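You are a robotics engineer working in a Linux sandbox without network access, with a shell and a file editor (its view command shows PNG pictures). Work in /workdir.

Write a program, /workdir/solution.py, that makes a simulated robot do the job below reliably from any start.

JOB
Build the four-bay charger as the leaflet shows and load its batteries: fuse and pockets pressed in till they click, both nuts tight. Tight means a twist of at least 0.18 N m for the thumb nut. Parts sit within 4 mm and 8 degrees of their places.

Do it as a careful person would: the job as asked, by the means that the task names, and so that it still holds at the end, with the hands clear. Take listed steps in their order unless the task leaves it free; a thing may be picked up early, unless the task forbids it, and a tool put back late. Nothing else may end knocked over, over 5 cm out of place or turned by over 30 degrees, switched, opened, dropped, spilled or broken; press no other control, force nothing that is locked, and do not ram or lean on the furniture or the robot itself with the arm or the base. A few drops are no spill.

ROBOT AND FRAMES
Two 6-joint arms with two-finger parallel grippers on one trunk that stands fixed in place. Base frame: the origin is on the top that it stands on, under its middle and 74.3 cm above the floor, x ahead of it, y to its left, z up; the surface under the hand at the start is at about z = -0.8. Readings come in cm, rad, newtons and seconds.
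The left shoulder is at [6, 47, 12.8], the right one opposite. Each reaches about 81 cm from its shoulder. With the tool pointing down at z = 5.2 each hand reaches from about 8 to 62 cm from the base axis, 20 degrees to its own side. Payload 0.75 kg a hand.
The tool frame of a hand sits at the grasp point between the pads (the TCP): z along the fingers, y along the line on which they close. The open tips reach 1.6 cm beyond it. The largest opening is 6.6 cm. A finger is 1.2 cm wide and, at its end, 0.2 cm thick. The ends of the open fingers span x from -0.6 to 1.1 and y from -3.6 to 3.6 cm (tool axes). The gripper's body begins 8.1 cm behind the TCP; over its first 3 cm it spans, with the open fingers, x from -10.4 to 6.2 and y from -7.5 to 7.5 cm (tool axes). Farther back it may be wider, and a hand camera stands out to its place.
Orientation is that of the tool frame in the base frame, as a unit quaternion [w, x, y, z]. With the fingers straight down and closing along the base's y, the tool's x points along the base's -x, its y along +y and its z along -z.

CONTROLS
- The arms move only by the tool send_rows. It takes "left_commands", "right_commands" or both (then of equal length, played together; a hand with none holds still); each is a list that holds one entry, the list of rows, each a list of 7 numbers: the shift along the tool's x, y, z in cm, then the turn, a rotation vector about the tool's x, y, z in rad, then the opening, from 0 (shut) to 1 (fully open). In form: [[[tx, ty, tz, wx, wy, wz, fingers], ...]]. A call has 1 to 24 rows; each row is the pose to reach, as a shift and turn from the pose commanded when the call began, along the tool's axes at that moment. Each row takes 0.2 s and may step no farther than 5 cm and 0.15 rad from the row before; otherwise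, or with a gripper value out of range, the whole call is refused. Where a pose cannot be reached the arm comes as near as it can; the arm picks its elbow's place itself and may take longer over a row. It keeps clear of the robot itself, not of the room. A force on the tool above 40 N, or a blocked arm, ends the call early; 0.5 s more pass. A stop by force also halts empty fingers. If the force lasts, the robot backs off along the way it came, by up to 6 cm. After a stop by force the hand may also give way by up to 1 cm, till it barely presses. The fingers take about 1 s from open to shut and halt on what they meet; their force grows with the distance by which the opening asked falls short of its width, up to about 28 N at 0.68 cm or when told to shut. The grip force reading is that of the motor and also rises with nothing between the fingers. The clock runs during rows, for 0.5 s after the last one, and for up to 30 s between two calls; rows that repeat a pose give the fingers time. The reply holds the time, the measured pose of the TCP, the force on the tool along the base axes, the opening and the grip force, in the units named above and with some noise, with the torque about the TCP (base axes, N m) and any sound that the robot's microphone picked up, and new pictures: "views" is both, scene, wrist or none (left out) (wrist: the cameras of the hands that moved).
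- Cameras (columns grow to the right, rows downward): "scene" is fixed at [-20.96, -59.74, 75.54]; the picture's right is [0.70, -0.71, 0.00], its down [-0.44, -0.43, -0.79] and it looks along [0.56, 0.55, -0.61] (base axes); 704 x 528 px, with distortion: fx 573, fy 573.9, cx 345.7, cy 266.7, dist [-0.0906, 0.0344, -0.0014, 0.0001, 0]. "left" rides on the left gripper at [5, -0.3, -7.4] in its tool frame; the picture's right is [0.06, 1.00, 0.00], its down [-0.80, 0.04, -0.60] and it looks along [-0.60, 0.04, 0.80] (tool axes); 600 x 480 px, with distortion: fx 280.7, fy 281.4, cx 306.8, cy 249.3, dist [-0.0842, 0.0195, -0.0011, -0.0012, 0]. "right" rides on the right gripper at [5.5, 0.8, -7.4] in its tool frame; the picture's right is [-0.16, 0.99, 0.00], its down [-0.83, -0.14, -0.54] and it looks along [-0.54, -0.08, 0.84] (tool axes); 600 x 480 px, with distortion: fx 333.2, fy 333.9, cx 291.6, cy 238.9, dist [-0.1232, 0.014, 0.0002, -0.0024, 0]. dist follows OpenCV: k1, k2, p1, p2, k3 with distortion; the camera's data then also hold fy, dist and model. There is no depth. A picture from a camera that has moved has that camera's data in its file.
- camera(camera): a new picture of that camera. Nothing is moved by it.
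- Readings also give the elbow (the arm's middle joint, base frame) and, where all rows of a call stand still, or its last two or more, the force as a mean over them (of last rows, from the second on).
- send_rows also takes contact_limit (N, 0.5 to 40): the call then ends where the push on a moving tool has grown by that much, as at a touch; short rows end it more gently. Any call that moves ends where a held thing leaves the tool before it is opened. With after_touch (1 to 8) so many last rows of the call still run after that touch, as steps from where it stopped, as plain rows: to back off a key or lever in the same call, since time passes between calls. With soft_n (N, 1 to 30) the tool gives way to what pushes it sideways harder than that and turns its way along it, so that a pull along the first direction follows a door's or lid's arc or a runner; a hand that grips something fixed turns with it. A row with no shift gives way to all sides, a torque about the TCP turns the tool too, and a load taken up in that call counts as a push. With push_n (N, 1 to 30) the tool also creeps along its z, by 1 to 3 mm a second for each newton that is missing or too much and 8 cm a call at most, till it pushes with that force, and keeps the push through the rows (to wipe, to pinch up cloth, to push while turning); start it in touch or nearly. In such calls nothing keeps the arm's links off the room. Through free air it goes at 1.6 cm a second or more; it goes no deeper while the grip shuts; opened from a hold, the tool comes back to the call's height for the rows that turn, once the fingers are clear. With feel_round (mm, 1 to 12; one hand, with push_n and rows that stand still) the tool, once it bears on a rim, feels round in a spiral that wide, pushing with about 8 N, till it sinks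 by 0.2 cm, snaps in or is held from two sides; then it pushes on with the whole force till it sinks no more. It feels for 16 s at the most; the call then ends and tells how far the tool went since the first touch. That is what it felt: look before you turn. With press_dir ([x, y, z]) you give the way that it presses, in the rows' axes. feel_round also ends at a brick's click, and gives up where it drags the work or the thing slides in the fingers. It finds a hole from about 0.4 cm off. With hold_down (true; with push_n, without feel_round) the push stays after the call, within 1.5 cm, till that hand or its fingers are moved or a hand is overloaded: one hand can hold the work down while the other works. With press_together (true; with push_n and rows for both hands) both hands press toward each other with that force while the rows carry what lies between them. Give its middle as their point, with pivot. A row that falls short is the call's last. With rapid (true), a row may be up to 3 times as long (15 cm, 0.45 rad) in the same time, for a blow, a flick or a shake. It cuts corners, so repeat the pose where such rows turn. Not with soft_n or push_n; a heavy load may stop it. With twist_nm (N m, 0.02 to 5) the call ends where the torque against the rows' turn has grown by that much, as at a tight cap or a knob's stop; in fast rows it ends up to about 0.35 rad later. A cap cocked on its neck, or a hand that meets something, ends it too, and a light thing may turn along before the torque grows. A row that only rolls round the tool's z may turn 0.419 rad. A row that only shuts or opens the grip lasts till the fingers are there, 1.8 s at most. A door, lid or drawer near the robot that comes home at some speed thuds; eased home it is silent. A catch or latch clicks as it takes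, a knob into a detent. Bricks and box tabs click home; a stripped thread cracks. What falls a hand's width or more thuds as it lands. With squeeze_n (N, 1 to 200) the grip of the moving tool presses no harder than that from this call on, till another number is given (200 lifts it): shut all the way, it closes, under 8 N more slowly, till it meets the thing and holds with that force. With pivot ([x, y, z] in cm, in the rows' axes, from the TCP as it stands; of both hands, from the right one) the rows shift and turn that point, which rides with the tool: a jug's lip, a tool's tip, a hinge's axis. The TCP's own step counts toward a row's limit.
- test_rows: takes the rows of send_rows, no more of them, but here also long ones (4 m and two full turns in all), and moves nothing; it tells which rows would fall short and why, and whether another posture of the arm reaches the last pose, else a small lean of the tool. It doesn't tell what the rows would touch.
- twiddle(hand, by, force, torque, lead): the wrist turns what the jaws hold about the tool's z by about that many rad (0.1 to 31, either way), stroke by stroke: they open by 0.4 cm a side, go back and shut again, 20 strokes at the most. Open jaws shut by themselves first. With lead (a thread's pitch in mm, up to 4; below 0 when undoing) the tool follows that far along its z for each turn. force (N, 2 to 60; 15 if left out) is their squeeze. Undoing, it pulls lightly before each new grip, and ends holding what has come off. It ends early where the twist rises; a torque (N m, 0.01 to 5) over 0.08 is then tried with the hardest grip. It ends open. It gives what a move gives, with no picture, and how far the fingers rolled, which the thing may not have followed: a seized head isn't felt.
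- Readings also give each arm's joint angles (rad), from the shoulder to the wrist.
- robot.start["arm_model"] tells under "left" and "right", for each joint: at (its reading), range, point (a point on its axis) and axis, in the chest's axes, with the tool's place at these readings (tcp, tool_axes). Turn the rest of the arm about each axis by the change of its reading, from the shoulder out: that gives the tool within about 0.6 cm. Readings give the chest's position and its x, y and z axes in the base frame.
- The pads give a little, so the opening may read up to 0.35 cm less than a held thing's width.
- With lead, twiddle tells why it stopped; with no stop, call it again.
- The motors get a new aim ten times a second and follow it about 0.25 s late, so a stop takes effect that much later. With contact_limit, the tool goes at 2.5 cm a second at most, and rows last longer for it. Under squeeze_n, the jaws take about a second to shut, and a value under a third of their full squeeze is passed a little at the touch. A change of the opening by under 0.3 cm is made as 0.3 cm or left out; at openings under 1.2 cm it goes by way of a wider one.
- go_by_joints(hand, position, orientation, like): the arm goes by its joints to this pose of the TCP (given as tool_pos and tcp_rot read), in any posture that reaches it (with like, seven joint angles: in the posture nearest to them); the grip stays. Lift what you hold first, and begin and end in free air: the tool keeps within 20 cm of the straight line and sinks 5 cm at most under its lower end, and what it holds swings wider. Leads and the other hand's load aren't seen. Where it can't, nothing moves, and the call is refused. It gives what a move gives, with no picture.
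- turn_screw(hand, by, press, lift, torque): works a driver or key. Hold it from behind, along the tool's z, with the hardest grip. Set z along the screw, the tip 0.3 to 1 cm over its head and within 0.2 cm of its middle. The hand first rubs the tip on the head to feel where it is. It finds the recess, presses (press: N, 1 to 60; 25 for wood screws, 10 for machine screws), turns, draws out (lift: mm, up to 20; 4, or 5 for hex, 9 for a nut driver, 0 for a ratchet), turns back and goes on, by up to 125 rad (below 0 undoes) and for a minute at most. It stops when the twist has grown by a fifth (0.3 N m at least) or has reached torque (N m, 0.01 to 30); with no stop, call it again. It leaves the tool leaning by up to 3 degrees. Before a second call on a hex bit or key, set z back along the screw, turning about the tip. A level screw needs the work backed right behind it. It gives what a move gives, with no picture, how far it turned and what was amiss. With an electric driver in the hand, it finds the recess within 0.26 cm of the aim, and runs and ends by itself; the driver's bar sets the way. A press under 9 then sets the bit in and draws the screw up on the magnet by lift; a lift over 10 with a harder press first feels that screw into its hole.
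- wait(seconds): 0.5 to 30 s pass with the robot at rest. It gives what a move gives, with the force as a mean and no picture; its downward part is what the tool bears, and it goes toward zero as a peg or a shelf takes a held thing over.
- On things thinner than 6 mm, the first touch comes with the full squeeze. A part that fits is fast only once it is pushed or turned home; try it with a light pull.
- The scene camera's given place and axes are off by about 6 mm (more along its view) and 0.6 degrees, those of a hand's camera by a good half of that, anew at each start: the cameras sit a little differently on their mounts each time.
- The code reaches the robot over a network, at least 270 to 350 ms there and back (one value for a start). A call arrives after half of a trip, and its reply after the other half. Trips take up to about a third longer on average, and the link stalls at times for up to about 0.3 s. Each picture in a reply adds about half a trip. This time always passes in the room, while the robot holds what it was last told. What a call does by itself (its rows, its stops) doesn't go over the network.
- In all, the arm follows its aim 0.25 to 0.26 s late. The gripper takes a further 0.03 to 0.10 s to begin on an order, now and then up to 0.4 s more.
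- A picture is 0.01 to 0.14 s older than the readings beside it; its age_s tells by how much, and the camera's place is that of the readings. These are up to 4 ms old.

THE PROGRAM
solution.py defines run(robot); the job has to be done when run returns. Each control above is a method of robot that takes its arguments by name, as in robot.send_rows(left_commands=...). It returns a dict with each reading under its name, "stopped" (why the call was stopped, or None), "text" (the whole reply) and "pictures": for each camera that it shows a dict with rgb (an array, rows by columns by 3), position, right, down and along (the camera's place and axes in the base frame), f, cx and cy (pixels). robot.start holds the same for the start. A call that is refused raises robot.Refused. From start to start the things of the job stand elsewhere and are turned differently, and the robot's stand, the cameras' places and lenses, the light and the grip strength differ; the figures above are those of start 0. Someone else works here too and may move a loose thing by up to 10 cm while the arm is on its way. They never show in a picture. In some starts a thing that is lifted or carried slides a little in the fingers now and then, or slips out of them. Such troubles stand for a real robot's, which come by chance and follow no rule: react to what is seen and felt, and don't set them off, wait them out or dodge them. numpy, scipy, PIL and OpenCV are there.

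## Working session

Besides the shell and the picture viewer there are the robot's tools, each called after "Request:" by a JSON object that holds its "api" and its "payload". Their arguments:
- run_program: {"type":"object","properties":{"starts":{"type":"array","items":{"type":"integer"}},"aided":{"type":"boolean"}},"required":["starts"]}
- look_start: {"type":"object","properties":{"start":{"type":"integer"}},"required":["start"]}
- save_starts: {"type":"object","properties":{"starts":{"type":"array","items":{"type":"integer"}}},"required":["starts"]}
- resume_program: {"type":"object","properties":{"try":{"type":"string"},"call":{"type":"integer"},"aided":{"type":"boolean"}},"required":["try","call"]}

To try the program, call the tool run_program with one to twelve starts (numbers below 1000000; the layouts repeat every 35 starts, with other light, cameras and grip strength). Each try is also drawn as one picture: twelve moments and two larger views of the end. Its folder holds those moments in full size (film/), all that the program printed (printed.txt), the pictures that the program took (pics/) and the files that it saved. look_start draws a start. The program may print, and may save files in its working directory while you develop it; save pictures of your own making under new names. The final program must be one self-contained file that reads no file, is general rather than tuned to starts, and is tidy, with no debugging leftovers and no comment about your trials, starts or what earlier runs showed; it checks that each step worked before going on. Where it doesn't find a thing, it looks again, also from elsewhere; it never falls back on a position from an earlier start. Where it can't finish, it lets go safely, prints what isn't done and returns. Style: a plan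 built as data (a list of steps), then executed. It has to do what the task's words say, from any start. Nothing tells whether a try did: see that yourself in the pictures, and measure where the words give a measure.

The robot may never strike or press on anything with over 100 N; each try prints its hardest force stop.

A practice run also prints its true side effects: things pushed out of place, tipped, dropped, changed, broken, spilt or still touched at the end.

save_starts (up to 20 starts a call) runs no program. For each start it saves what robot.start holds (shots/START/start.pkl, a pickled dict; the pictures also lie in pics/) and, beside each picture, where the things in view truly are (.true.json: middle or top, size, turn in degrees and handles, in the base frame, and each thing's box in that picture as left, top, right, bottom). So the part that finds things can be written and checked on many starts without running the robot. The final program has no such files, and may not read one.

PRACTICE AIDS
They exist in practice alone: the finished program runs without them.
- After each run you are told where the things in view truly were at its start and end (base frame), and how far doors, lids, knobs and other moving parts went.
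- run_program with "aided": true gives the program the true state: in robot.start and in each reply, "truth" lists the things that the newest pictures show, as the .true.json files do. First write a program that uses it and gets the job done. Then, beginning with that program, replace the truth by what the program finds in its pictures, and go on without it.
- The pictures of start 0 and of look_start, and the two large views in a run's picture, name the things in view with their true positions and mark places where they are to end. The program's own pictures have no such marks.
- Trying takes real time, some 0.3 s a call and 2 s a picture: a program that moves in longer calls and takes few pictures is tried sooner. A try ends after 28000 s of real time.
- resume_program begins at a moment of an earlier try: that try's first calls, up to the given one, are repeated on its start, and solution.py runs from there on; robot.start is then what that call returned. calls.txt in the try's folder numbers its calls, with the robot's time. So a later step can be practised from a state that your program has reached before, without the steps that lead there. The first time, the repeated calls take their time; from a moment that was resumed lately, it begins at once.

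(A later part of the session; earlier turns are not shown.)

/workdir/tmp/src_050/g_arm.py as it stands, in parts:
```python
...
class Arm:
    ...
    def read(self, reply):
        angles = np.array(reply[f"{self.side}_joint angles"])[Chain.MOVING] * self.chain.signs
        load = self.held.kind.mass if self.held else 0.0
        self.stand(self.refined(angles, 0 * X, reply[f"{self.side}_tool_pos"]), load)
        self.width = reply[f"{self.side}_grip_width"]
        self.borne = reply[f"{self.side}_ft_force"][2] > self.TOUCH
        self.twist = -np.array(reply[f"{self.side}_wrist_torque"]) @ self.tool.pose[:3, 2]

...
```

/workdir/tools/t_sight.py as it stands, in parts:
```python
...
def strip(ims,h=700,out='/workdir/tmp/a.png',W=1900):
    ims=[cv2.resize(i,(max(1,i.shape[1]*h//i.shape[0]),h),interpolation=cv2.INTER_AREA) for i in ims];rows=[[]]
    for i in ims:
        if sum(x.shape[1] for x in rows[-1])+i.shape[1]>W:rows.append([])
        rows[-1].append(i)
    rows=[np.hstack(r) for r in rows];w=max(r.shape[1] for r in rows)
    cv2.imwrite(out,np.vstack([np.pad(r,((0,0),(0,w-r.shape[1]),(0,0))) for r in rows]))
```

```bash
cd /workdir && cat src/l_survey.py src/j_world.py
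```

```text
# --------------------------------------------------------------------------
# Looking round the bench
# --------------------------------------------------------------------------

class Lookout:
    """Moves the hand cameras about to find things."""

    def __init__(self, world):
        self.world, self.rig = world, world.rig

    def park(self, arm):
        home = HOME - 0.1 * np.sign(arm.chain.shoulder[1]) * np.eye(6)[0]
        try:
            if stride(arm.joints.true, home) > 6:
                arm.travel(home, self.world.clutter(arm, arm.held))
        except Trouble as trouble:
            print(f"One arm is not drawn in: {trouble}.")

    def withdraw(self, arm, thing):
        """Takes a hand up from a thing, after the other arm has made room."""
        self.park(self.rig.other(arm))
        try:
            arm.rise(self.world.clutter(arm, thing))
        except Trouble as trouble:
            print(f"One hand is not lifted clear: {trouble}.")

    def go(self, arm, angles):
        self.park(self.rig.other(arm))
        arm.travel(angles, self.world.clutter(arm, arm.held))

    def tour(self, arm, points, distances, count):
        """Views of the points from several sides."""
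        self.park(self.rig.other(arm))
        window = Window(arm, arm.fingers_seen(FULL_OPENING))
        return self.visit(arm, covering_views(arm, window, points, distances, self.world.clutter(arm), count))

    def visit(self, arm, stops):
        arm.opening, views = FULL_OPENING, []
        for angles in stops:
            try:
                arm.travel(angles, self.world.clutter(arm))
                views.append(arm.look())
            except Trouble as trouble:
                print(f"One view is left out: {trouble}.")
        return views

    def look_across(self, arm, thing, count, reserved=()):
        """Low views of a thing's broad side, from outside the balls that are reserved for the other arm."""
        window, model = Window(arm, arm.fingers_seen(FULL_OPENING)), thing.kind.model
        points = thing.body.points(self.rig.random.choice(thing.kind.shell, 16))
        across = thing.pose[:3, np.argmin((model.high - model.low)[:2])] * (not thing.kind.round)
        return self.visit(arm, side_views(arm, window, points, across, self.world.clutter(arm, None, reserved),
                                          self.world.clutter(arm, thing, margin=0), count))

    def sweep(self, count):
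        """Views of the whole bench."""
        views = []
        for arm in self.rig.free_arms:
            ys = range(-6, 70, 4) if arm.side == "left" else range(-54, 8, 4)
            points = [(x, y, 2.0) for x in range(0, 68, 4) for y in ys if x > 15 or not 37 < abs(y) < 58]
            views += self.tour(arm, np.array(points), (25, 40), count)
        return views

    def nearest_arm(self, spot):
        return min(self.rig.free_arms, key=lambda arm: norm(arm.chain.shoulder - spot) + 0.3 * norm(arm.tool.pose[:3, 3] - spot))

    def look_about(self, spot):
        """Views of the bench round a spot, and the corners of that area."""
        corners = np.clip(spot[:2] + [[-16], [16]], *BENCH)
        points = [(x, y, 2.0) for x, y in itertools.product(*np.linspace(corners[0] + 4, corners[1] - 4, 7).T)]
        return self.tour(self.nearest_arm(spot), np.array(points), (22, 32), 7), corners

    def study(self, thing, guesses):
        """Looks at a thing from several sides; returns whether it is found near one of the guesses."""
        arm, points, views = self.nearest_arm(thing.body.middle), thing.body.points(thing.kind.shell), []
        if len(self.rig.free_arms) == 2:
            views = self.tour(arm, points, np.array([13, 20]) + thing.body.radius, 2)
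        return self.world.study(thing, views + self.look_across(arm, thing, 5 - len(views)), guesses)

    def find_work(self):
        world = self.world
        views, corners = self.look_about(world.chassis.body.middle)
        world.chassis.frame.loosen(SHOVED)
        if len(world.calibrate(views, 0.52)) < 2:
            world.follow_work(views, corners)
            world.calibrate(views, 0.45)

    def find(self, kind, hint, least, seats):
        """Looks for a missing thing: about the hint, then all over the bench, then about the likeliest spots."""
        world, missing, spots = self.world, self.world.missing(kind), [None] if hint is None else [hint, None]
        finds, seen = [], []
        while spots and not (finds and world.credit(max(finds, key=lambda find: find.score)) > least):
            spot = spots.pop(0)
            views, corners = (self.sweep(12), BENCH) if spot is None else self.look_about(spot)
            more = world.usual_finds(kind, views, corners, seats)
            more += world.fallen(missing[0], views, world.perches(kind, corners))
            finds, seen = finds + list(filter(world.credit, more)), seen + views
            if spot is None:
                places = np.array([find.pose[:3, 3] for find in more])
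                spots += list(distinct(places, np.array([world.credit(find) for find in more]), np.eye(3) / 10, 2))
        world.accept(finds, least)
        for thing in set(missing) - set(world.missing(kind)):
            world.read_marks(thing, seen)

    def survey(self):
        """Calibrates the arms on the chassis, finds the parts and maps what else stands about."""
        world, belief = self.world, self.rig.belief
        views = self.sweep(15)
        world.spot_chassis(views)
        for arm in self.rig.arms[::-1]:
            views += self.tour(arm, world.chassis.body.points(CHASSIS.middles), (22, 40), 5)
        unknown = belief.covariance.copy()
        world.calibrate(views, 0.58)
        belief.covariance = 0.3 * unknown
        world.calibrate(views, 0.58)
        world.place_studs()
        world.take_stock(views)
        world.map_terrain(views)
        world.take_stock(views)
        for pack in world.present(PACK):
            world.read_marks(pack, views)


# --------------------------------------------------------------------------
# The things on the bench
# --------------------------------------------------------------------------

FEET_MARGIN = 0.8    # cm that the robot keeps off the tall parts of its own body at the least
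ARMS_MARGIN = 2.5    # and between its arms
LEAFLET_LEAN = 30 * DEG
UNMAPPED = [(80, 0, 60, 300, 0, 34), (90, 0, 50, 300, 0, 200), (35, -90, 70, 56, 0, 24)]
RESTING = spread((0.25, 0.25, 0.1), (0.5, 0.5, 3))    # how well a thing that has just been found is known
SHOVED = spread((0.4, 0.4, 0), (0, 0, 2))             # and the work, after it may have been pushed
RACKS = {CARD: (CARD_RACK, 3.6, 0), PACK: (PACK_RACK, 4.6, QUARTER)}    # rack, pitch of its slots, turn in a slot


class Thing:
    def __init__(self, kind, belief):
        self.kind, self.belief = kind, belief
        self.found = self.fast = self.fitted = False
        self.frame = Frame(belief, belief.table, np.eye(4), np.zeros((6, 6)))

    @property
    def pose(self):
        return self.frame.pose

    @property
    def body(self):
        return Body(self.kind.model, self.pose, self.belief.size)

    @property
    def boxes(self):
        return boxes_at(self.pose, self.kind.middles * self.belief.size, self.kind.halves * self.belief.size)


def nearest_twin(thing, where):
    """Of the poses that look like the given one, the one that is least turned from the thing's."""
    return min(where @ thing.kind.twins, key=lambda twin: norm(between(thing.pose, twin)[3:]))


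class World:
    KIT = {CHASSIS: 1, COVER: 1, PACK: 4, PACK_RACK: 1, CARD: 4, CARD_RACK: 1, SUPPLY: 1, POCKET: 4, FAN: 1,
           CAPACITOR: 1, FUSE: 1, NUT: 2, HOLDER: 1, STUD: 2}

    def __init__(self, rig):
        self.rig, self.belief = rig, rig.belief
        self.things = [Thing(kind, self.belief) for kind, count in self.KIT.items() for _ in range(count)]
        self.chassis, self.cover = self.things[:2]
        self.terrain = None
        self.feet = np.vstack([upright_boxes(np.eye(4), TRUNK)]
                              + [upright_boxes(pose(arm.chain.shoulder * (1, 1, 0)), ARM_FOOT) for arm in rig.arms])

    @property
    def floor(self):
        return self.belief.table.pose[2, 3]

    @property
    def work(self):
        """What shows of the charger."""
        return self.cover if self.cover.fitted else self.chassis

    @property
    def shapeless(self):
        """What stands about and has no model."""
        return Clutter([self.feet], terrain=self.terrain)

    def bodies(self, *but):
        return [thing.body for thing in self.things if thing.found and thing not in but]

    def clutter(self, arm=None, but=None, reserved=(), margin=ARMS_MARGIN):
        """What is in the way; with an arm given, the other arm too.  Before the bench is mapped, all that is low."""
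        others = [other.balls(other.joints.true) for other in self.rig.arms if arm and other is not arm]
        boxes = [grown(self.feet, FEET_MARGIN * (self.feet[:, 5:6] > 1.5))]
        boxes += [ball_boxes(balls + (0, 0, 0, margin)) for balls in (*others, *reserved)]
        if not self.terrain:
            return Clutter(boxes + [upright_boxes(np.eye(4), UNMAPPED)], 10.0)
        boxes += [thing.boxes for thing in self.things if thing.found and thing is not but]
        return Clutter(boxes, self.floor, self.terrain)

    def map_terrain(self, views):
        """Maps what is neither a known thing nor the robot.  What reaches to the back is a leaning leaflet;
        what seems tall close to the robot is where the cameras could not look past."""
        cells = Terrain.CELLS
        heights = carve(views, self.bodies(), cells, self.floor) - 1.5
        solid = ndimage.median_filter(heights, 3) > 3
        behind = np.cumsum(np.cumprod(solid[::-1], 0)[::-1], 0) * (np.abs(cells[..., 1]) < 58)
        leaflet = ndimage.maximum_filter(behind, (7, 1)) > 0
        heights = np.where(leaflet, np.minimum(heights, behind / math.tan(LEAFLET_LEAN)), heights)
        ground = np.concatenate([cells, np.full_like(cells, (self.floor + 0.5, 0))], -1)
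        known = Clutter([thing.boxes for thing in self.things if thing.found]).gaps(ground)
        heights[(known < np.where(behind > 0, 1.0, 1.8)) | (heights < 1)] = 0
        heights[(Clutter([self.feet]).gaps(ground) < 2.5) | ((cells[..., 0] < 18) & (heights > 12))] = 0
        heights[(cells[..., 0] < 34) & (np.abs(cells[..., 1]) < 58) & (heights > 12)] = 12
        patches, _ = ndimage.label(heights > 0)
        heights[np.bincount(patches.ravel())[patches] < 4] = 0
        heights[-1] = 40
        self.terrain = Terrain(heights, self.floor)

    def sight(self, view, thing, least, fewest):
        """Fits a thing to a view; the filter learns from the fit if it is good.  Returns the fit or None."""
        belief, arm = self.belief, view.arm
        relative, jacobian = belief.relation(arm.camera, thing.frame)
        jacobian = np.vstack([jacobian, np.eye(1, Belief.ROOM)])
        guess, radius = Body(thing.kind.model, relative, belief.size), thing.kind.model.radius
        others = [body.seen_from(arm.camera.pose) for body in self.bodies(thing) + view.other_fingers]
        others = view.fingers + nearby(guess, others)
        slack = np.diag([0.012] * 3 + [0.012 / radius] * 3 + [0.025 / radius]) ** 2
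        result = fit(view.picture, guess, 2 * jacobian @ belief.covariance @ jacobian.T + slack, others, rivals=4)
        if result.match < least or result.points < fewest:
            return None
        belief.learn(jacobian, *result.told(guess, slack))
        return result

    def calibrate(self, views, least):
        """Learns the errors of the arms and the place of the work from those of the views that show it."""
        stands = [(arm.joints.read, arm.joints.load) for arm in self.rig.arms]
        corners = self.chassis.body.points(CHASSIS.middles)
        shares = [np.mean(view.window.margins(carry(inverse(view.pose), corners)) > 0) for view in views]
        waiting, used = [views[k] for k in np.argsort(shares)[::-1] if shares[k] > 0.4], []
        for view in waiting * 2:
            view.arm.stand(view.angles, view.load)
            if view not in used and self.sight(view, self.work, least, 150):
                used.append(view)
        for arm, stand in zip(self.rig.arms, stands):
            arm.stand(*stand)
        return used

    def spot_chassis(self, views):
        """Finds the chassis before the arms are calibrated, in one view at a time."""
        middle = np.array([[28.0, y, 0.0] for y in (-10, 0, 10, 20)])
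        for view in sorted(views, key=lambda one: -one.window.margins(carry(inverse(one.pose), middle)).sum()):
            for score, where in USUAL_RESTS[CHASSIS].candidates([view], BENCH, self.floor, self.belief.size, 1):
                guess = Body(CHASSIS.model, where, self.belief.size).seen_from(view.pose)
                if score > 0.45 and fit(view.picture, guess, np.pad(spread(1.2, 3), (0, 1)), view.fingers).match > 0.6:
                    self.chassis.frame.put(self.belief.table, where, spread((2, 2, 0), (0, 0, 4)))
                    self.chassis.found = self.chassis.fitted = True
                    return
        raise Trouble("the chassis is not to be seen")

    def place_studs(self):
        """Takes the studs to be in the middle of the cover's holes, till they are seen."""
        height = COVER_TOP + PLATE * (self.work is self.chassis)
        for stud, place in zip(self.present(STUD) or self.missing(STUD), STUDS):
            where = self.work.pose @ pose(np.append(place, height) * self.belief.size)
            stud.frame.put(self.work.frame, where, spread((0.09, 0.09, 0.03), 0))
            stud.found = stud.fitted = True

    def lose(self, thing):
        """The thing is not where it was thought to be; that place is kept as a hint."""
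        thing.frame.attach(self.belief.table)
        thing.found = False

    def fallen(self, thing, views, spots):
        """Where a thing that may lie in any way could be, with its middle near one of the spots."""
        kind, size, bodies = thing.kind, self.belief.size, self.bodies(thing)
        traces = [Traces(view, bodies + view.other_fingers, self.shapeless) for view in views]
        poses = hunt(kind, size, traces, spots, self.floor, 14)
        free = [where for where in poses[2:] if thing.found or not self.taken(kind, where, sure=True)]
        return [scrutinise(kind, where, size, witnesses(Body(kind.model, where, size), views, bodies, 6), self.floor)
                for where in poses[:2] + free[:3]]

    def study(self, thing, views, guesses):
        """Finds out how a thing sits, which may be raised or tilted."""
        witnessed = witnesses(thing.body, views, self.bodies(thing), 5)
        finds = [examine(thing.kind, where, self.belief.size, witnessed[::order], level)
                 for where in guesses for order, level in ((1, True), (1, False), (-1, False))]
        if views and all(find.score < SURE for find in finds):
            finds += self.fallen(thing, views, thing.body.points(thing.kind.shell))
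        best = max(finds, key=lambda find: find.score)
        if best.score > DOUBTFUL:
            thing.frame.put(thing.frame.parent, nearest_twin(thing, best.pose), spread(0.1, 1.5))
        return best.score > DOUBTFUL

    def follow_work(self, views, corners):
        """Finds the chassis, or the cover on it, after it has been moved; what is fitted goes along."""
        top, size = self.work, self.belief.size
        loose = [thing.body for thing in self.things if thing.found and not thing.fitted]
        for _, where in USUAL_RESTS[top.kind].candidates(views, corners, top.pose[2, 3], size, 3):
            find = examine(top.kind, where, size, witnesses(Body(top.kind.model, where, size), views, loose, 5))
            if find.score > DOUBTFUL:
                moved = nearest_twin(top, find.pose) @ inverse(top.pose)
                slid = nudge(between(self.chassis.pose, moved @ self.chassis.pose) * (1, 1, 0, 0, 0, 1))
                self.chassis.frame.put(self.belief.table, self.chassis.pose @ slid, SHOVED)
                return

    def perches(self, kind, corners):
        """Points within the corners at which the middle of a thing could be that rests on something."""
        grid = np.stack(np.meshgrid(*(np.arange(low, high, 0.6) for low, high in np.transpose(corners)),
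                                    self.floor + np.arange(0.4, 17, 0.6)), -1).reshape(-1, 3)
        known = Clutter([thing.boxes for thing in self.things if thing.found], self.floor)
        grid = grid[known.gaps(dots(grid) + (0, 0, 0, kind.model.radius)) < 0.3]
        return grid[self.shapeless.gaps(dots(grid)) > 0.3]

    def missing(self, kind):
        return [thing for thing in self.things if thing.kind is kind and not thing.found]

    def raised(self, kind, where):
        """How far above the bench the lowest point of a thing at that pose is."""
        return carry(where, kind.model.corners * self.belief.size)[:, 2].min() - self.floor

    def perched(self, kind, where):
        return self.raised(kind, where) > 0.8

    def buried(self, where):
        """Whether a place lies under a leaflet or beyond what has been mapped."""
        return self.shapeless.gaps(dots(where[:3, 3] * (1, 1, 0) + (self.floor + 14) * Z)) < -0.5

    def taken(self, kind, where, sure=False):
        """Whether a thing at that pose would stand in something else; one that is surely seen may be in the work."""
        hosts = {thing.kind for thing in self.things if sure and thing.fitted} - {kind} | set(RACKS.get(kind, ())[:1])
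        if not self.perched(kind, where):
            hosts.discard(COVER)
        boxes = [grown(self.feet, -0.45 * sure)]
        boxes += [thing.boxes for thing in self.things if thing.found and thing.kind not in hosts]
        core = carry(where, (0.6 * kind.shell + 0.4 * kind.model.middle) * self.belief.size)
        return Clutter(boxes).gaps(dots(core)).min() < 0

    def rack_places(self, kind, slots):
        """The poses of a thing that stands in its rack, so many pitches from the middle."""
        rack_kind, pitch, turn = RACKS.get(kind, (None, 0, 0))
        return [rack.pose @ pose(np.array([slot * pitch, 0, RACK_FLOOR]) * self.belief.size, rot(turn * Z))
                for rack in self.present(rack_kind) for slot in slots]

    def in_slot(self, thing):
        return any(norm((place - thing.pose)[:3, 3]) < 0.7 for place in self.rack_places(thing.kind, SLOTS))

    def guesses(self, kind, views, corners, seats):
        """Poses worth trying: the seats, in and between the slots of the rack, then what looks right from above."""
        yield from (where for where in seats if not self.taken(kind, where, sure=True))
        yield from (where for where in self.rack_places(kind, (*SLOTS, -1, 0, 1)) if not self.taken(kind, where))
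        candidates = USUAL_RESTS[kind].candidates(views, corners, self.floor, self.belief.size, 200)
        yield from (where for _, where in candidates if not (self.taken(kind, where) or self.buried(where)))

    def present(self, kind):
        return [thing for thing in self.things if thing.kind is kind and thing.found]

    def usual_finds(self, kind, views, corners, seats=()):
        """Where the missing things of a kind could be, if they lie in their usual way."""
        size, rest, wanted, finds = self.belief.size, USUAL_RESTS[kind], len(self.missing(kind)), []
        for where in self.guesses(kind, views, corners, seats):
            sure = [Body(kind.model, find.pose, size) for find in finds if find.score > SURE]
            if len(sure) >= wanted or len(finds) >= wanted + 16:
                break
            body = Body(kind.model, where, size)
            if any(norm(body.middle - other.middle) < 1.5 for other in sure):
                continue
            witnessed = witnesses(body, views, self.bodies(), 5)
            find = examine(kind, where, size, witnessed)
            if find.score > DOUBTFUL / 2 and rest.yaws[-1] > math.pi:
                other = examine(kind, swung(Body(kind.model, find.pose, size), math.pi * Z), size, witnessed)
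                find = max(find, other, key=lambda one: one.score)
            finds.append(find)
        return finds

    def credit(self, find):
        """A find's score; less if it is perched among other things, whose own edges may mimic it."""
        if self.taken(find.kind, find.pose, find.score > SURE) or self.raised(find.kind, find.pose) < -1.2:
            return 0.0
        return 0.66 * find.score if self.perched(find.kind, find.pose) else find.score

    def accept(self, finds, least=DOUBTFUL):
        """Takes the best of the finds for the missing things.  A fan, which looks the same on each of its edges,
        is taken to have turned no more than it must have."""
        for find in sorted(finds, key=lambda one: -one.score - self.credit(one)):
            if find.score > least and self.credit(find):
                body = Body(find.kind.model, find.pose, self.belief.size)
                alike = [swung(body, k * QUARTER * find.pose[:3, 0]) for k in range(4 if find.kind is FAN else 1)]
                for thing in self.missing(find.kind)[:1]:
                    where = min(alike, key=lambda one: norm(between(thing.pose, nearest_twin(thing, one))[3:]))
                    thing.frame.put(self.belief.table, where, RESTING)
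                    thing.found = True
                    self.terrain = self.terrain and self.terrain.without(thing.boxes)

    def take_stock(self, views):
        """Finds what is missing and lies in its usual way, the large things first."""
        for kinds in ([COVER, CARD_RACK, PACK_RACK], [PACK, CARD], [HOLDER, SUPPLY, FAN, CAPACITOR, FUSE, POCKET, NUT]):
            self.accept([find for kind in filter(self.missing, kinds) for find in self.usual_finds(kind, views, BENCH)])

    def read_marks(self, thing, views):
        """Settles which way round a thing is; returns whether that is as it was thought."""
        witnessed, size, same = witnesses(thing.body, views, self.bodies(thing), 16), self.belief.size, True
        for evidence, axis, height in MARKS.get(thing.kind, ()):
            swap = pose(height * size * Z, rot(math.pi * axis)) @ pose(-height * size * Z)
            if evidence(Body(thing.kind.model, thing.pose @ swap, size), witnessed) > evidence(thing.body, witnessed):
                thing.frame.relabel(swap)
                same = False
        return same
```

```bash
cd /workdir && cat tools/tr.py tools/build.sh tools/stub.sh tools/sm.sh
```

```text
"""dev only: logging hooks and a driver with checkpoints"""
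from x import *
import dev,traceback
IMS=[];ROB=[None];LOG=open('log.txt','w')
def log(*a):print('%4d'%ROB[0].n,*a,file=LOG,flush=True)
SAID=['']
def say(*a):
    log('!!',*a)
    if isinstance(sys.exc_info()[1],FAULTS[1:]):traceback.print_exc(-3,LOG)
    if a!=SAID[0]:print(ROB[0].n,*a)
    SAID[0]=a
dev.print=say;Fitting.TRIES=24
def hook(cls,name,after=None,before=None):
    g=getattr(cls,name)
    def w(s,*a,**k):
        b=before(s,*a,**k) if before else None
        r=g(s,*a,**k)
        if after:after(s,r,b,*a,**k)
        return r
    setattr(cls,name,w)
LAST=[None];_fit=dev.fit
def fit2(*a,**k):LAST[:]=[_fit(*a,**k),a];return LAST[0]
MODELS={id(v.model):k for k,v in vars(dev).items() if isinstance(v,Kind)};MODELS.update({id(m):k for k,m in FINGERS.items()});SIG=open('sights.pkl','wb')
pb=lambda b:(MODELS[id(b.model)],b.pose,b.size)
dev.fit=fit2
NAMES={'chassis':'charger chassis','cover':'charger cover','card':'circuit card','fan':'cooling fan','nut':'thumb nut','pack':'training pack','pocket':'battery pocket'}
def truth(t):
    T=[x for x in ROB[0].last.get('truth',[])+(TR[:-60:-1] if isinstance(t,_T) else []) if x['name']==NAMES.get(t.kind.name,t.kind.name)]
    if not T:return ''
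    m=t.body.middle;x=min(T,key=lambda x:norm(m-x['centre']));return '' if norm(m-x['centre'])>6 else 'T%s t%d'%((10*(m-x['centre'])).round().astype(int),x.get('tilt',0))
def a_sight(s,r,b,view,t,*a):
    if not s.terrain:return
    F=LAST[0];log('   sight',view.arm.side[0],t.kind.name,'ok' if r else 'FAIL','%.2f n%d s%.1f'%(F.match,F.points,F.strain),f(between(b,t.frame.local.value)),truth(t))
    A=LAST[1];pickle.dump((ROB[0].n,view.k,pb(A[1]),A[2],[pb(x) for x in A[3]]),SIG);SIG.flush()
    cv2.imwrite('o_%04d_%s_%s.jpg'%(ROB[0].n,view.arm.side[0],t.kind.name[:4]),overlay(view.picture,[F.body],view.fingers,1,False))
TR=[];hook(Arm,'look',lambda s,r,b:(setattr(r,'k',ROB[0].k),TR.extend(ROB[0].last.get('truth',[]))))
hook(World,'sight',a_sight,lambda s,v,t,*a:t.frame.local.value)
hook(Arm,'read',lambda s,r,b,o:setattr(s,'force',np.array(o[s.side+'_ft_force'])))
def part(s):return '%s F%s w%.2f'%(f(between(s.target,s.thing.pose)),s.arm.force.round().astype(int),s.arm.width)
tl=lambda P:round(angle(P[:3,2],-Z)/DEG)
hook(Fitting,'choose',lambda s,r,b:log('CARRY',s.step.kind.name,s.arm.side,'final' if s.move.final else 'via %s'%s.move.target[:2,3].round(),'from',s.thing.pose[:2,3].round(),'tilt',tl(s.thing.pose@s.move.grip),tl(s.target@s.move.grip),'w%.2f cost %.1f'%(s.move.width,s.move.cost)))
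hook(Fitting,'grasp',lambda s,r,b:log('  grasp',f(between(s.thing.pose@s.move.grip,s.arm.tool.pose)),'w%.2f'%s.arm.width))
for n in('insert','lower','press','screw','check'):hook(Fitting,n,lambda s,r,b,n=n:log('  '+n,part(s)))
hook(Fitting,'release',None,lambda s,*a:log('  release',part(s)))
CUR=[None]
hook(Fitting,'choose',None,lambda s:CUR.__setitem__(0,s))
hook(World,'calibrate',lambda s,r,b,*a:s.terrain and log('  work seen in',len(r),truth(s.work)))
class _T:pass
def ft(x,s):t=_T();t.kind=x.kind;t.body=Body(x.kind.model,x.pose,s);return '%.2f %s %s %s'%(x.score,t.body.middle.round(),x.pose[2,:3].round(1),truth(t))
hook(World,'accept',lambda s,r,b,F,*a:s.terrain and log('  search',' | '.join(ft(x,s.belief.size) for x in sorted(F,key=lambda x:-x.score)[:2])))
def b_fallen(s,t,V,spots):save((s,t,V,spots.astype(np.float32),TR[-100:]),ROB[0],'hunt')
hook(World,'fallen',None,b_fallen)
hook(World,'study',lambda s,r,b,t,*a:log('  study',r,part(CUR[0]),truth(t)))
def cur():return part(CUR[0]) if CUR[0] and CUR[0].arm and CUR[0].arm.held else ''
hook(Arm,'dip',lambda s,r,b,p,d,*a:log('   dip %.2f'%d,*a,cur()))
hook(Arm,'settle',lambda s,r,b,g,p,t:log('   settle',ROB[0].n-b,'%.3f'%s.astray(g,p)),lambda s,*a:ROB[0].n)
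hook(Arm,'bear',lambda s,r,b,F,A,**k:log('   push',F,k,cur()))
for n in('lay_down','drag','insist'):hook(Fitting,n,None,lambda s,n=n:log('  '+n.upper()))
def a_call(s,r,b,c,**k):
    e=extra(r) if c not in('camera','test_rows') else ''
    if e:log('   >>',c,e)
hook(Rig,'call',a_call)
def begin(robot,ck=None):
    R=ROB[0]=Rec(robot)
    if ck:
        L,k=restore(glob.glob('/workdir/runs/'+ck+'_*.pkl')[0],R)
    else:
        L,k=Lookout(World(Rig(R))),0;L.survey();save((L,0),R,'0');log('size %.3f missing'%L.rig.belief.size,[t.kind.name for t in L.world.things if not t.found])
    return R,L,k
DROP=[0];RNG=np.random.default_rng();_play=Arm.play
def play2(s,aims,**k):
    if DROP[0] and s.held and sys._getframe(1).f_code.co_name=='travel' and RNG.random()<.75:
        DROP[0]=0;_play(s,aims[:RNG.integers(1,len(aims))]);log('DROP',s.held.kind.name,s.held.body.middle.round());s.set_opening(min(s.width+.6,6.6));s.set_opening(0)
    return _play(s,aims,**k)
Arm.play=play2
def drive(robot,ck=None,until=99,drops=0):
    t0=time.process_time();R,L,k=begin(robot,ck)
    for i in range(k,min(len(PLAN),until)):
        DROP[0]=RNG.random()<drops*(1.5 if i in(7,9,10) else 1 if i<=10 else .5) and i!=8
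        log('STEP',i);CUR[0]=Fitting(L,PLAN[i])
        try:CUR[0].run()
        except Trouble as e:
            print('GAVE UP at step',i,e)
            if i==8 or any(a.held for a in L.rig.arms):break
        except Exception:traceback.print_exc(-3,sys.stdout);break
        save((L,i+1),R,str(i+1))
    else:print('DONE')
    tidy_up(L,CUR[0])
    print('cpu %.0f'%(time.process_time()-t0))
def tn():return [(t['name'][-5:],t['foot_top_z'][0],t['yaw']) for t in ROB[0].camera(camera=CUR[0].arm.side).get('truth',[]) if t['name'] in('thumb nut','charger chassis') and t['centre'][2]>3] if NUTLOG else ''
NUTLOG=0
hook(Fitting,'tighten',lambda s,r,b,*a:log('  tighten %.2f'%r,b,tn()),lambda s,*a:tn())
hook(Arm,'roll',lambda s,r,b,t,**k:k and log('   roll %.1f'%t,'tw %.2f'%s.twist,s.force.round(),s.width,f(between(CUR[0].seat@CUR[0].move.grip,s.tool.pose)),tn()))
#!/bin/bash
cd /workdir; python - <<'F'
import glob,re
s='\n\n\n'.join(open(f).read().strip('\n') for f in sorted(glob.glob('src/*.py')))+'\n'
open('solution.py','w').write(s);compile(s,'solution.py','exec');print(len(s.split('\n')),'lines')
F
#!/bin/bash
# usage: stub.sh 'python args for tr.drive'
cat > /workdir/solution.py <<F
import os;os.environ['OMP_NUM_THREADS']='1'
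import sys;sys.path.insert(0,'/workdir/tools')
import tr
def run(robot):tr.drive(robot,$1)
F
#!/bin/bash
# sm.sh RUN from to: carries, drops and troubles only
grep -E "DROP|STEP|CARRY|!!|search|DRAG|INSIST" /workdir/runs/$1/log.txt | sed -E 's/ +/ /g; s/\[ /[/g; s/ \]/]/g; s/([0-9])\.([] ])/\1\2/g' | cut -c1-${W:-130} | awk -v a=${2:-0} -v b=${3:-99999} '$1>=a && $1<=b'
```

```bash
cd /workdir && awk 'length>120{print FILENAME":"FNR": "length}' src/*.py; sed -n 1,60p src/a_geometry.py; cat tools/ed.py
```

```text
src/a_geometry.py:27: 122
src/b_models.py:93: 123
src/b_models.py:153: 122
src/g_arm.py:365: 124
src/i_detect.py:100: 121
src/i_detect.py:101: 121
src/i_hunt.py:10: 121
src/i_hunt.py:74: 122
src/k_grips.py:12: 121
src/k_grips.py:62: 121
src/l_survey.py:65: 129
"""Builds the four-bay charger and loads its batteries.

The hand cameras find the parts by fitting solid models to their pictures.  One
Kalman filter holds the parts' poses and the errors of both arms.  Each step of
PLAN fetches a part, sets it down for a new grip where it has to be turned over
or is out of reach, puts it into its seat and checks that it sits there.
"""
import functools
import itertools
import math
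import re
from dataclasses import dataclass, field

import cv2
import numpy as np
from scipy import ndimage
from scipy.sparse.csgraph import dijkstra
from scipy.spatial import ConvexHull
from scipy.spatial.transform import Rotation

# --------------------------------------------------------------------------
# Poses (4 x 4 matrices; lengths in cm, angles in rad)
# --------------------------------------------------------------------------

DEG, QUARTER = math.pi / 180, math.pi / 2
X, Y, Z = np.eye(3)
FACES_DOWN = [0 * X, QUARTER * X, -QUARTER * X, QUARTER * Y, -QUARTER * Y, math.pi * X]    # a turn for each side of a box


def rot(vector):
    return cv2.Rodrigues(np.asarray(vector, float))[0]


def rotvec(matrix):
    axis = np.array([matrix[2, 1] - matrix[1, 2], matrix[0, 2] - matrix[2, 0],
                     matrix[1, 0] - matrix[0, 1]]) / 2
    sine = math.sqrt(axis @ axis)
    cosine = (matrix[0, 0] + matrix[1, 1] + matrix[2, 2] - 1) / 2
    if sine > 1e-4:
        return axis * (math.atan2(sine, cosine) / sine)
    return axis if cosine > 0 else Rotation.from_matrix(matrix[:3, :3]).as_rotvec()


def pose(place=(0, 0, 0), turn=None):
    matrix = np.eye(4)
    matrix[:3, 3] = place
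    if turn is not None:
        matrix[:3, :3] = turn
    return matrix


def turned(vector):
    return pose(turn=rot(vector))


def inverse(matrix):
    back = matrix[:3, :3].T
    return pose(-back @ matrix[:3, 3], back)


import glob
def sub(f,a,b,n=1):
    f=f if f.startswith('/') else '/workdir/'+f if '/' in f else glob.glob('/workdir/src/'+f+'*.py')[0]
    s=open(f).read();assert s.count(a)>=1,(f,a);assert n==0 or s.count(a)==1,('multiple',f,a);open(f,'w').write(s.replace(a,b))
```

```bash
cd /workdir && cat > /tmp/unused.py <<'F'
import glob,ast,re,collections
s='\n\n\n'.join(open(f).read().strip('\n') for f in sorted(glob.glob('/workdir/src/*.py')))+'\n'
T=ast.parse(s)
words=collections.Counter()
for n in ast.walk(T):
    if isinstance(n,ast.Name) and isinstance(n.ctx,ast.Load):words[n.id]+=1
    if isinstance(n,ast.Attribute) and isinstance(n.ctx,ast.Load):words[n.attr]+=1
for n in ast.walk(T):
    if isinstance(n,(ast.Import,ast.ImportFrom)):
        for a in n.names:
            if not words[(a.asname or a.name).split('.')[0]]:print('import',a.name)
    if isinstance(n,(ast.FunctionDef,ast.ClassDef)) and not words[n.name] and not n.name.startswith('__'):print('def',n.name)
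    if isinstance(n,ast.Name) and isinstance(n.ctx,ast.Store) and not words[n.id] and n.id!='_':print('var',n.id,n.lineno)
    if isinstance(n,ast.Attribute) and isinstance(n.ctx,ast.Store) and not words[n.attr]:print('attr',n.attr,n.lineno)
    if isinstance(n,ast.FunctionDef):
        used={m.id for m in ast.walk(n) if isinstance(m,ast.Name) and isinstance(m.ctx,ast.Load)}
        for a in n.args.args:
            if a.arg not in used and a.arg!='self':print('arg',n.name,a.arg)
        for m in ast.walk(n):
            if isinstance(m,ast.Name) and isinstance(m.ctx,ast.Store) and m.id not in used and m.id!='_':print('local',n.name,m.id)
F
cp /tmp/unused.py tools/unused.py; python3 tools/unused.py
```

```text
import field
def lower
def screw
```

```bash
cd /workdir && awk 'length>120{print FILENAME":"FNR": "$0}' src/*.py; sed -n 98,103p src/i_detect.py; sed -n 151,155p src/b_models.py; sed -n 92,94p src/b_models.py
```

```text
src/a_geometry.py:27: FACES_DOWN = [0 * X, QUARTER * X, -QUARTER * X, QUARTER * Y, -QUARTER * Y, math.pi * X]    # a turn for each side of a box
src/b_models.py:93:         solid.moved(pose((4.6 * slot, 0, RACK_FLOOR), rot(QUARTER * Z))) for slot in filled for solid in pack_solids()[:2]]
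src/b_models.py:153: TRUNK = [(0, 0, 10, 7, -1, 4), (0, 0, 7, 10, -1, 4), (-1, 0, 8, 7, 0, 13), (-8, 0, 14, 6, 0, 30), (-20, 0, 26, 14, 0, 90)]
src/g_arm.py:365:         onward = self.chain.solve(np.array([shifted(braced, part) for part in np.linspace(0, way, 2 + int(3 * norm(way)))]))
src/i_detect.py:100:     SUPPLY: Rest(SUPPLY, cell=0.3, grainy=True), POCKET: Rest(POCKET, QUARTER * X, focus=1.5), FAN: Rest(FAN, focus=3.0),
src/i_detect.py:101:     CAPACITOR: Rest(CAPACITOR), FUSE: Rest(FUSE, QUARTER * Y), NUT: Rest(NUT, cell=0.2), HOLDER: Rest(HOLDER, focus=1.0),
src/i_hunt.py:10:         self.sides = spins(2, 2.39996 * np.arange(sides)) @ X * np.sqrt(1 - heights ** 2)[:, None] + heights[:, None] * Z
src/i_hunt.py:74:     sketches, radius, random = Sketches(kind, size, traces[0].picture), kind.model.radius * size, np.random.default_rng(0)
src/k_grips.py:12:     + [((x, 0, z), Y, 4.6, 6) for x in (-0.3, 0.3) for z in (2.0, 3.2)] + [((0, y, 2.0), Z, 4.0, 6) for y in (-1, 0, 1)],
src/k_grips.py:62:         self.costs, self.skews = np.append(self.costs, [np.inf] * len(poses)), np.append(self.skews, [skew] * len(poses))
src/l_survey.py:65:         return min(self.rig.free_arms, key=lambda arm: norm(arm.chain.shoulder - spot) + 0.3 * norm(arm.tool.pose[:3, 3] - spot))
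    PACK_RACK: Rest(PACK_RACK, focus=4.0, cell=0.4), CARD_RACK: Rest(CARD_RACK, focus=RACK_FLOOR, cell=0.4),
    PACK: Rest(PACK, floor=RACK_FLOOR, focus=6.7), CARD: Rest(CARD, floor=RACK_FLOOR, focus=3.6),
    SUPPLY: Rest(SUPPLY, cell=0.3, grainy=True), POCKET: Rest(POCKET, QUARTER * X, focus=1.5), FAN: Rest(FAN, focus=3.0),
    CAPACITOR: Rest(CAPACITOR), FUSE: Rest(FUSE, QUARTER * Y), NUT: Rest(NUT, cell=0.2), HOLDER: Rest(HOLDER, focus=1.0),
}

# The robot's own feet as boxes (x, y, length, width, bottom, top): about a shoulder, and about the trunk.
ARM_FOOT = [(-5.0, 0, 30.6, 20.6, -1, 1.0), (0, 0, 14, 14, 0, 9), (0, 0, 10, 10, 0, 15), (-12, 0, 14, 11, 0, 6)]
TRUNK = [(0, 0, 10, 7, -1, 4), (0, 0, 7, 10, -1, 4), (-1, 0, 8, 7, 0, 13), (-8, 0, 14, 6, 0, 30), (-20, 0, 26, 14, 0, 90)]


    return rack_solids(17.43, 7.69, 4.6, (1.72, 6.16), 0.35, 2.2) + [
        solid.moved(pose((4.6 * slot, 0, RACK_FLOOR), rot(QUARTER * Z))) for slot in filled for solid in pack_solids()[:2]]
```

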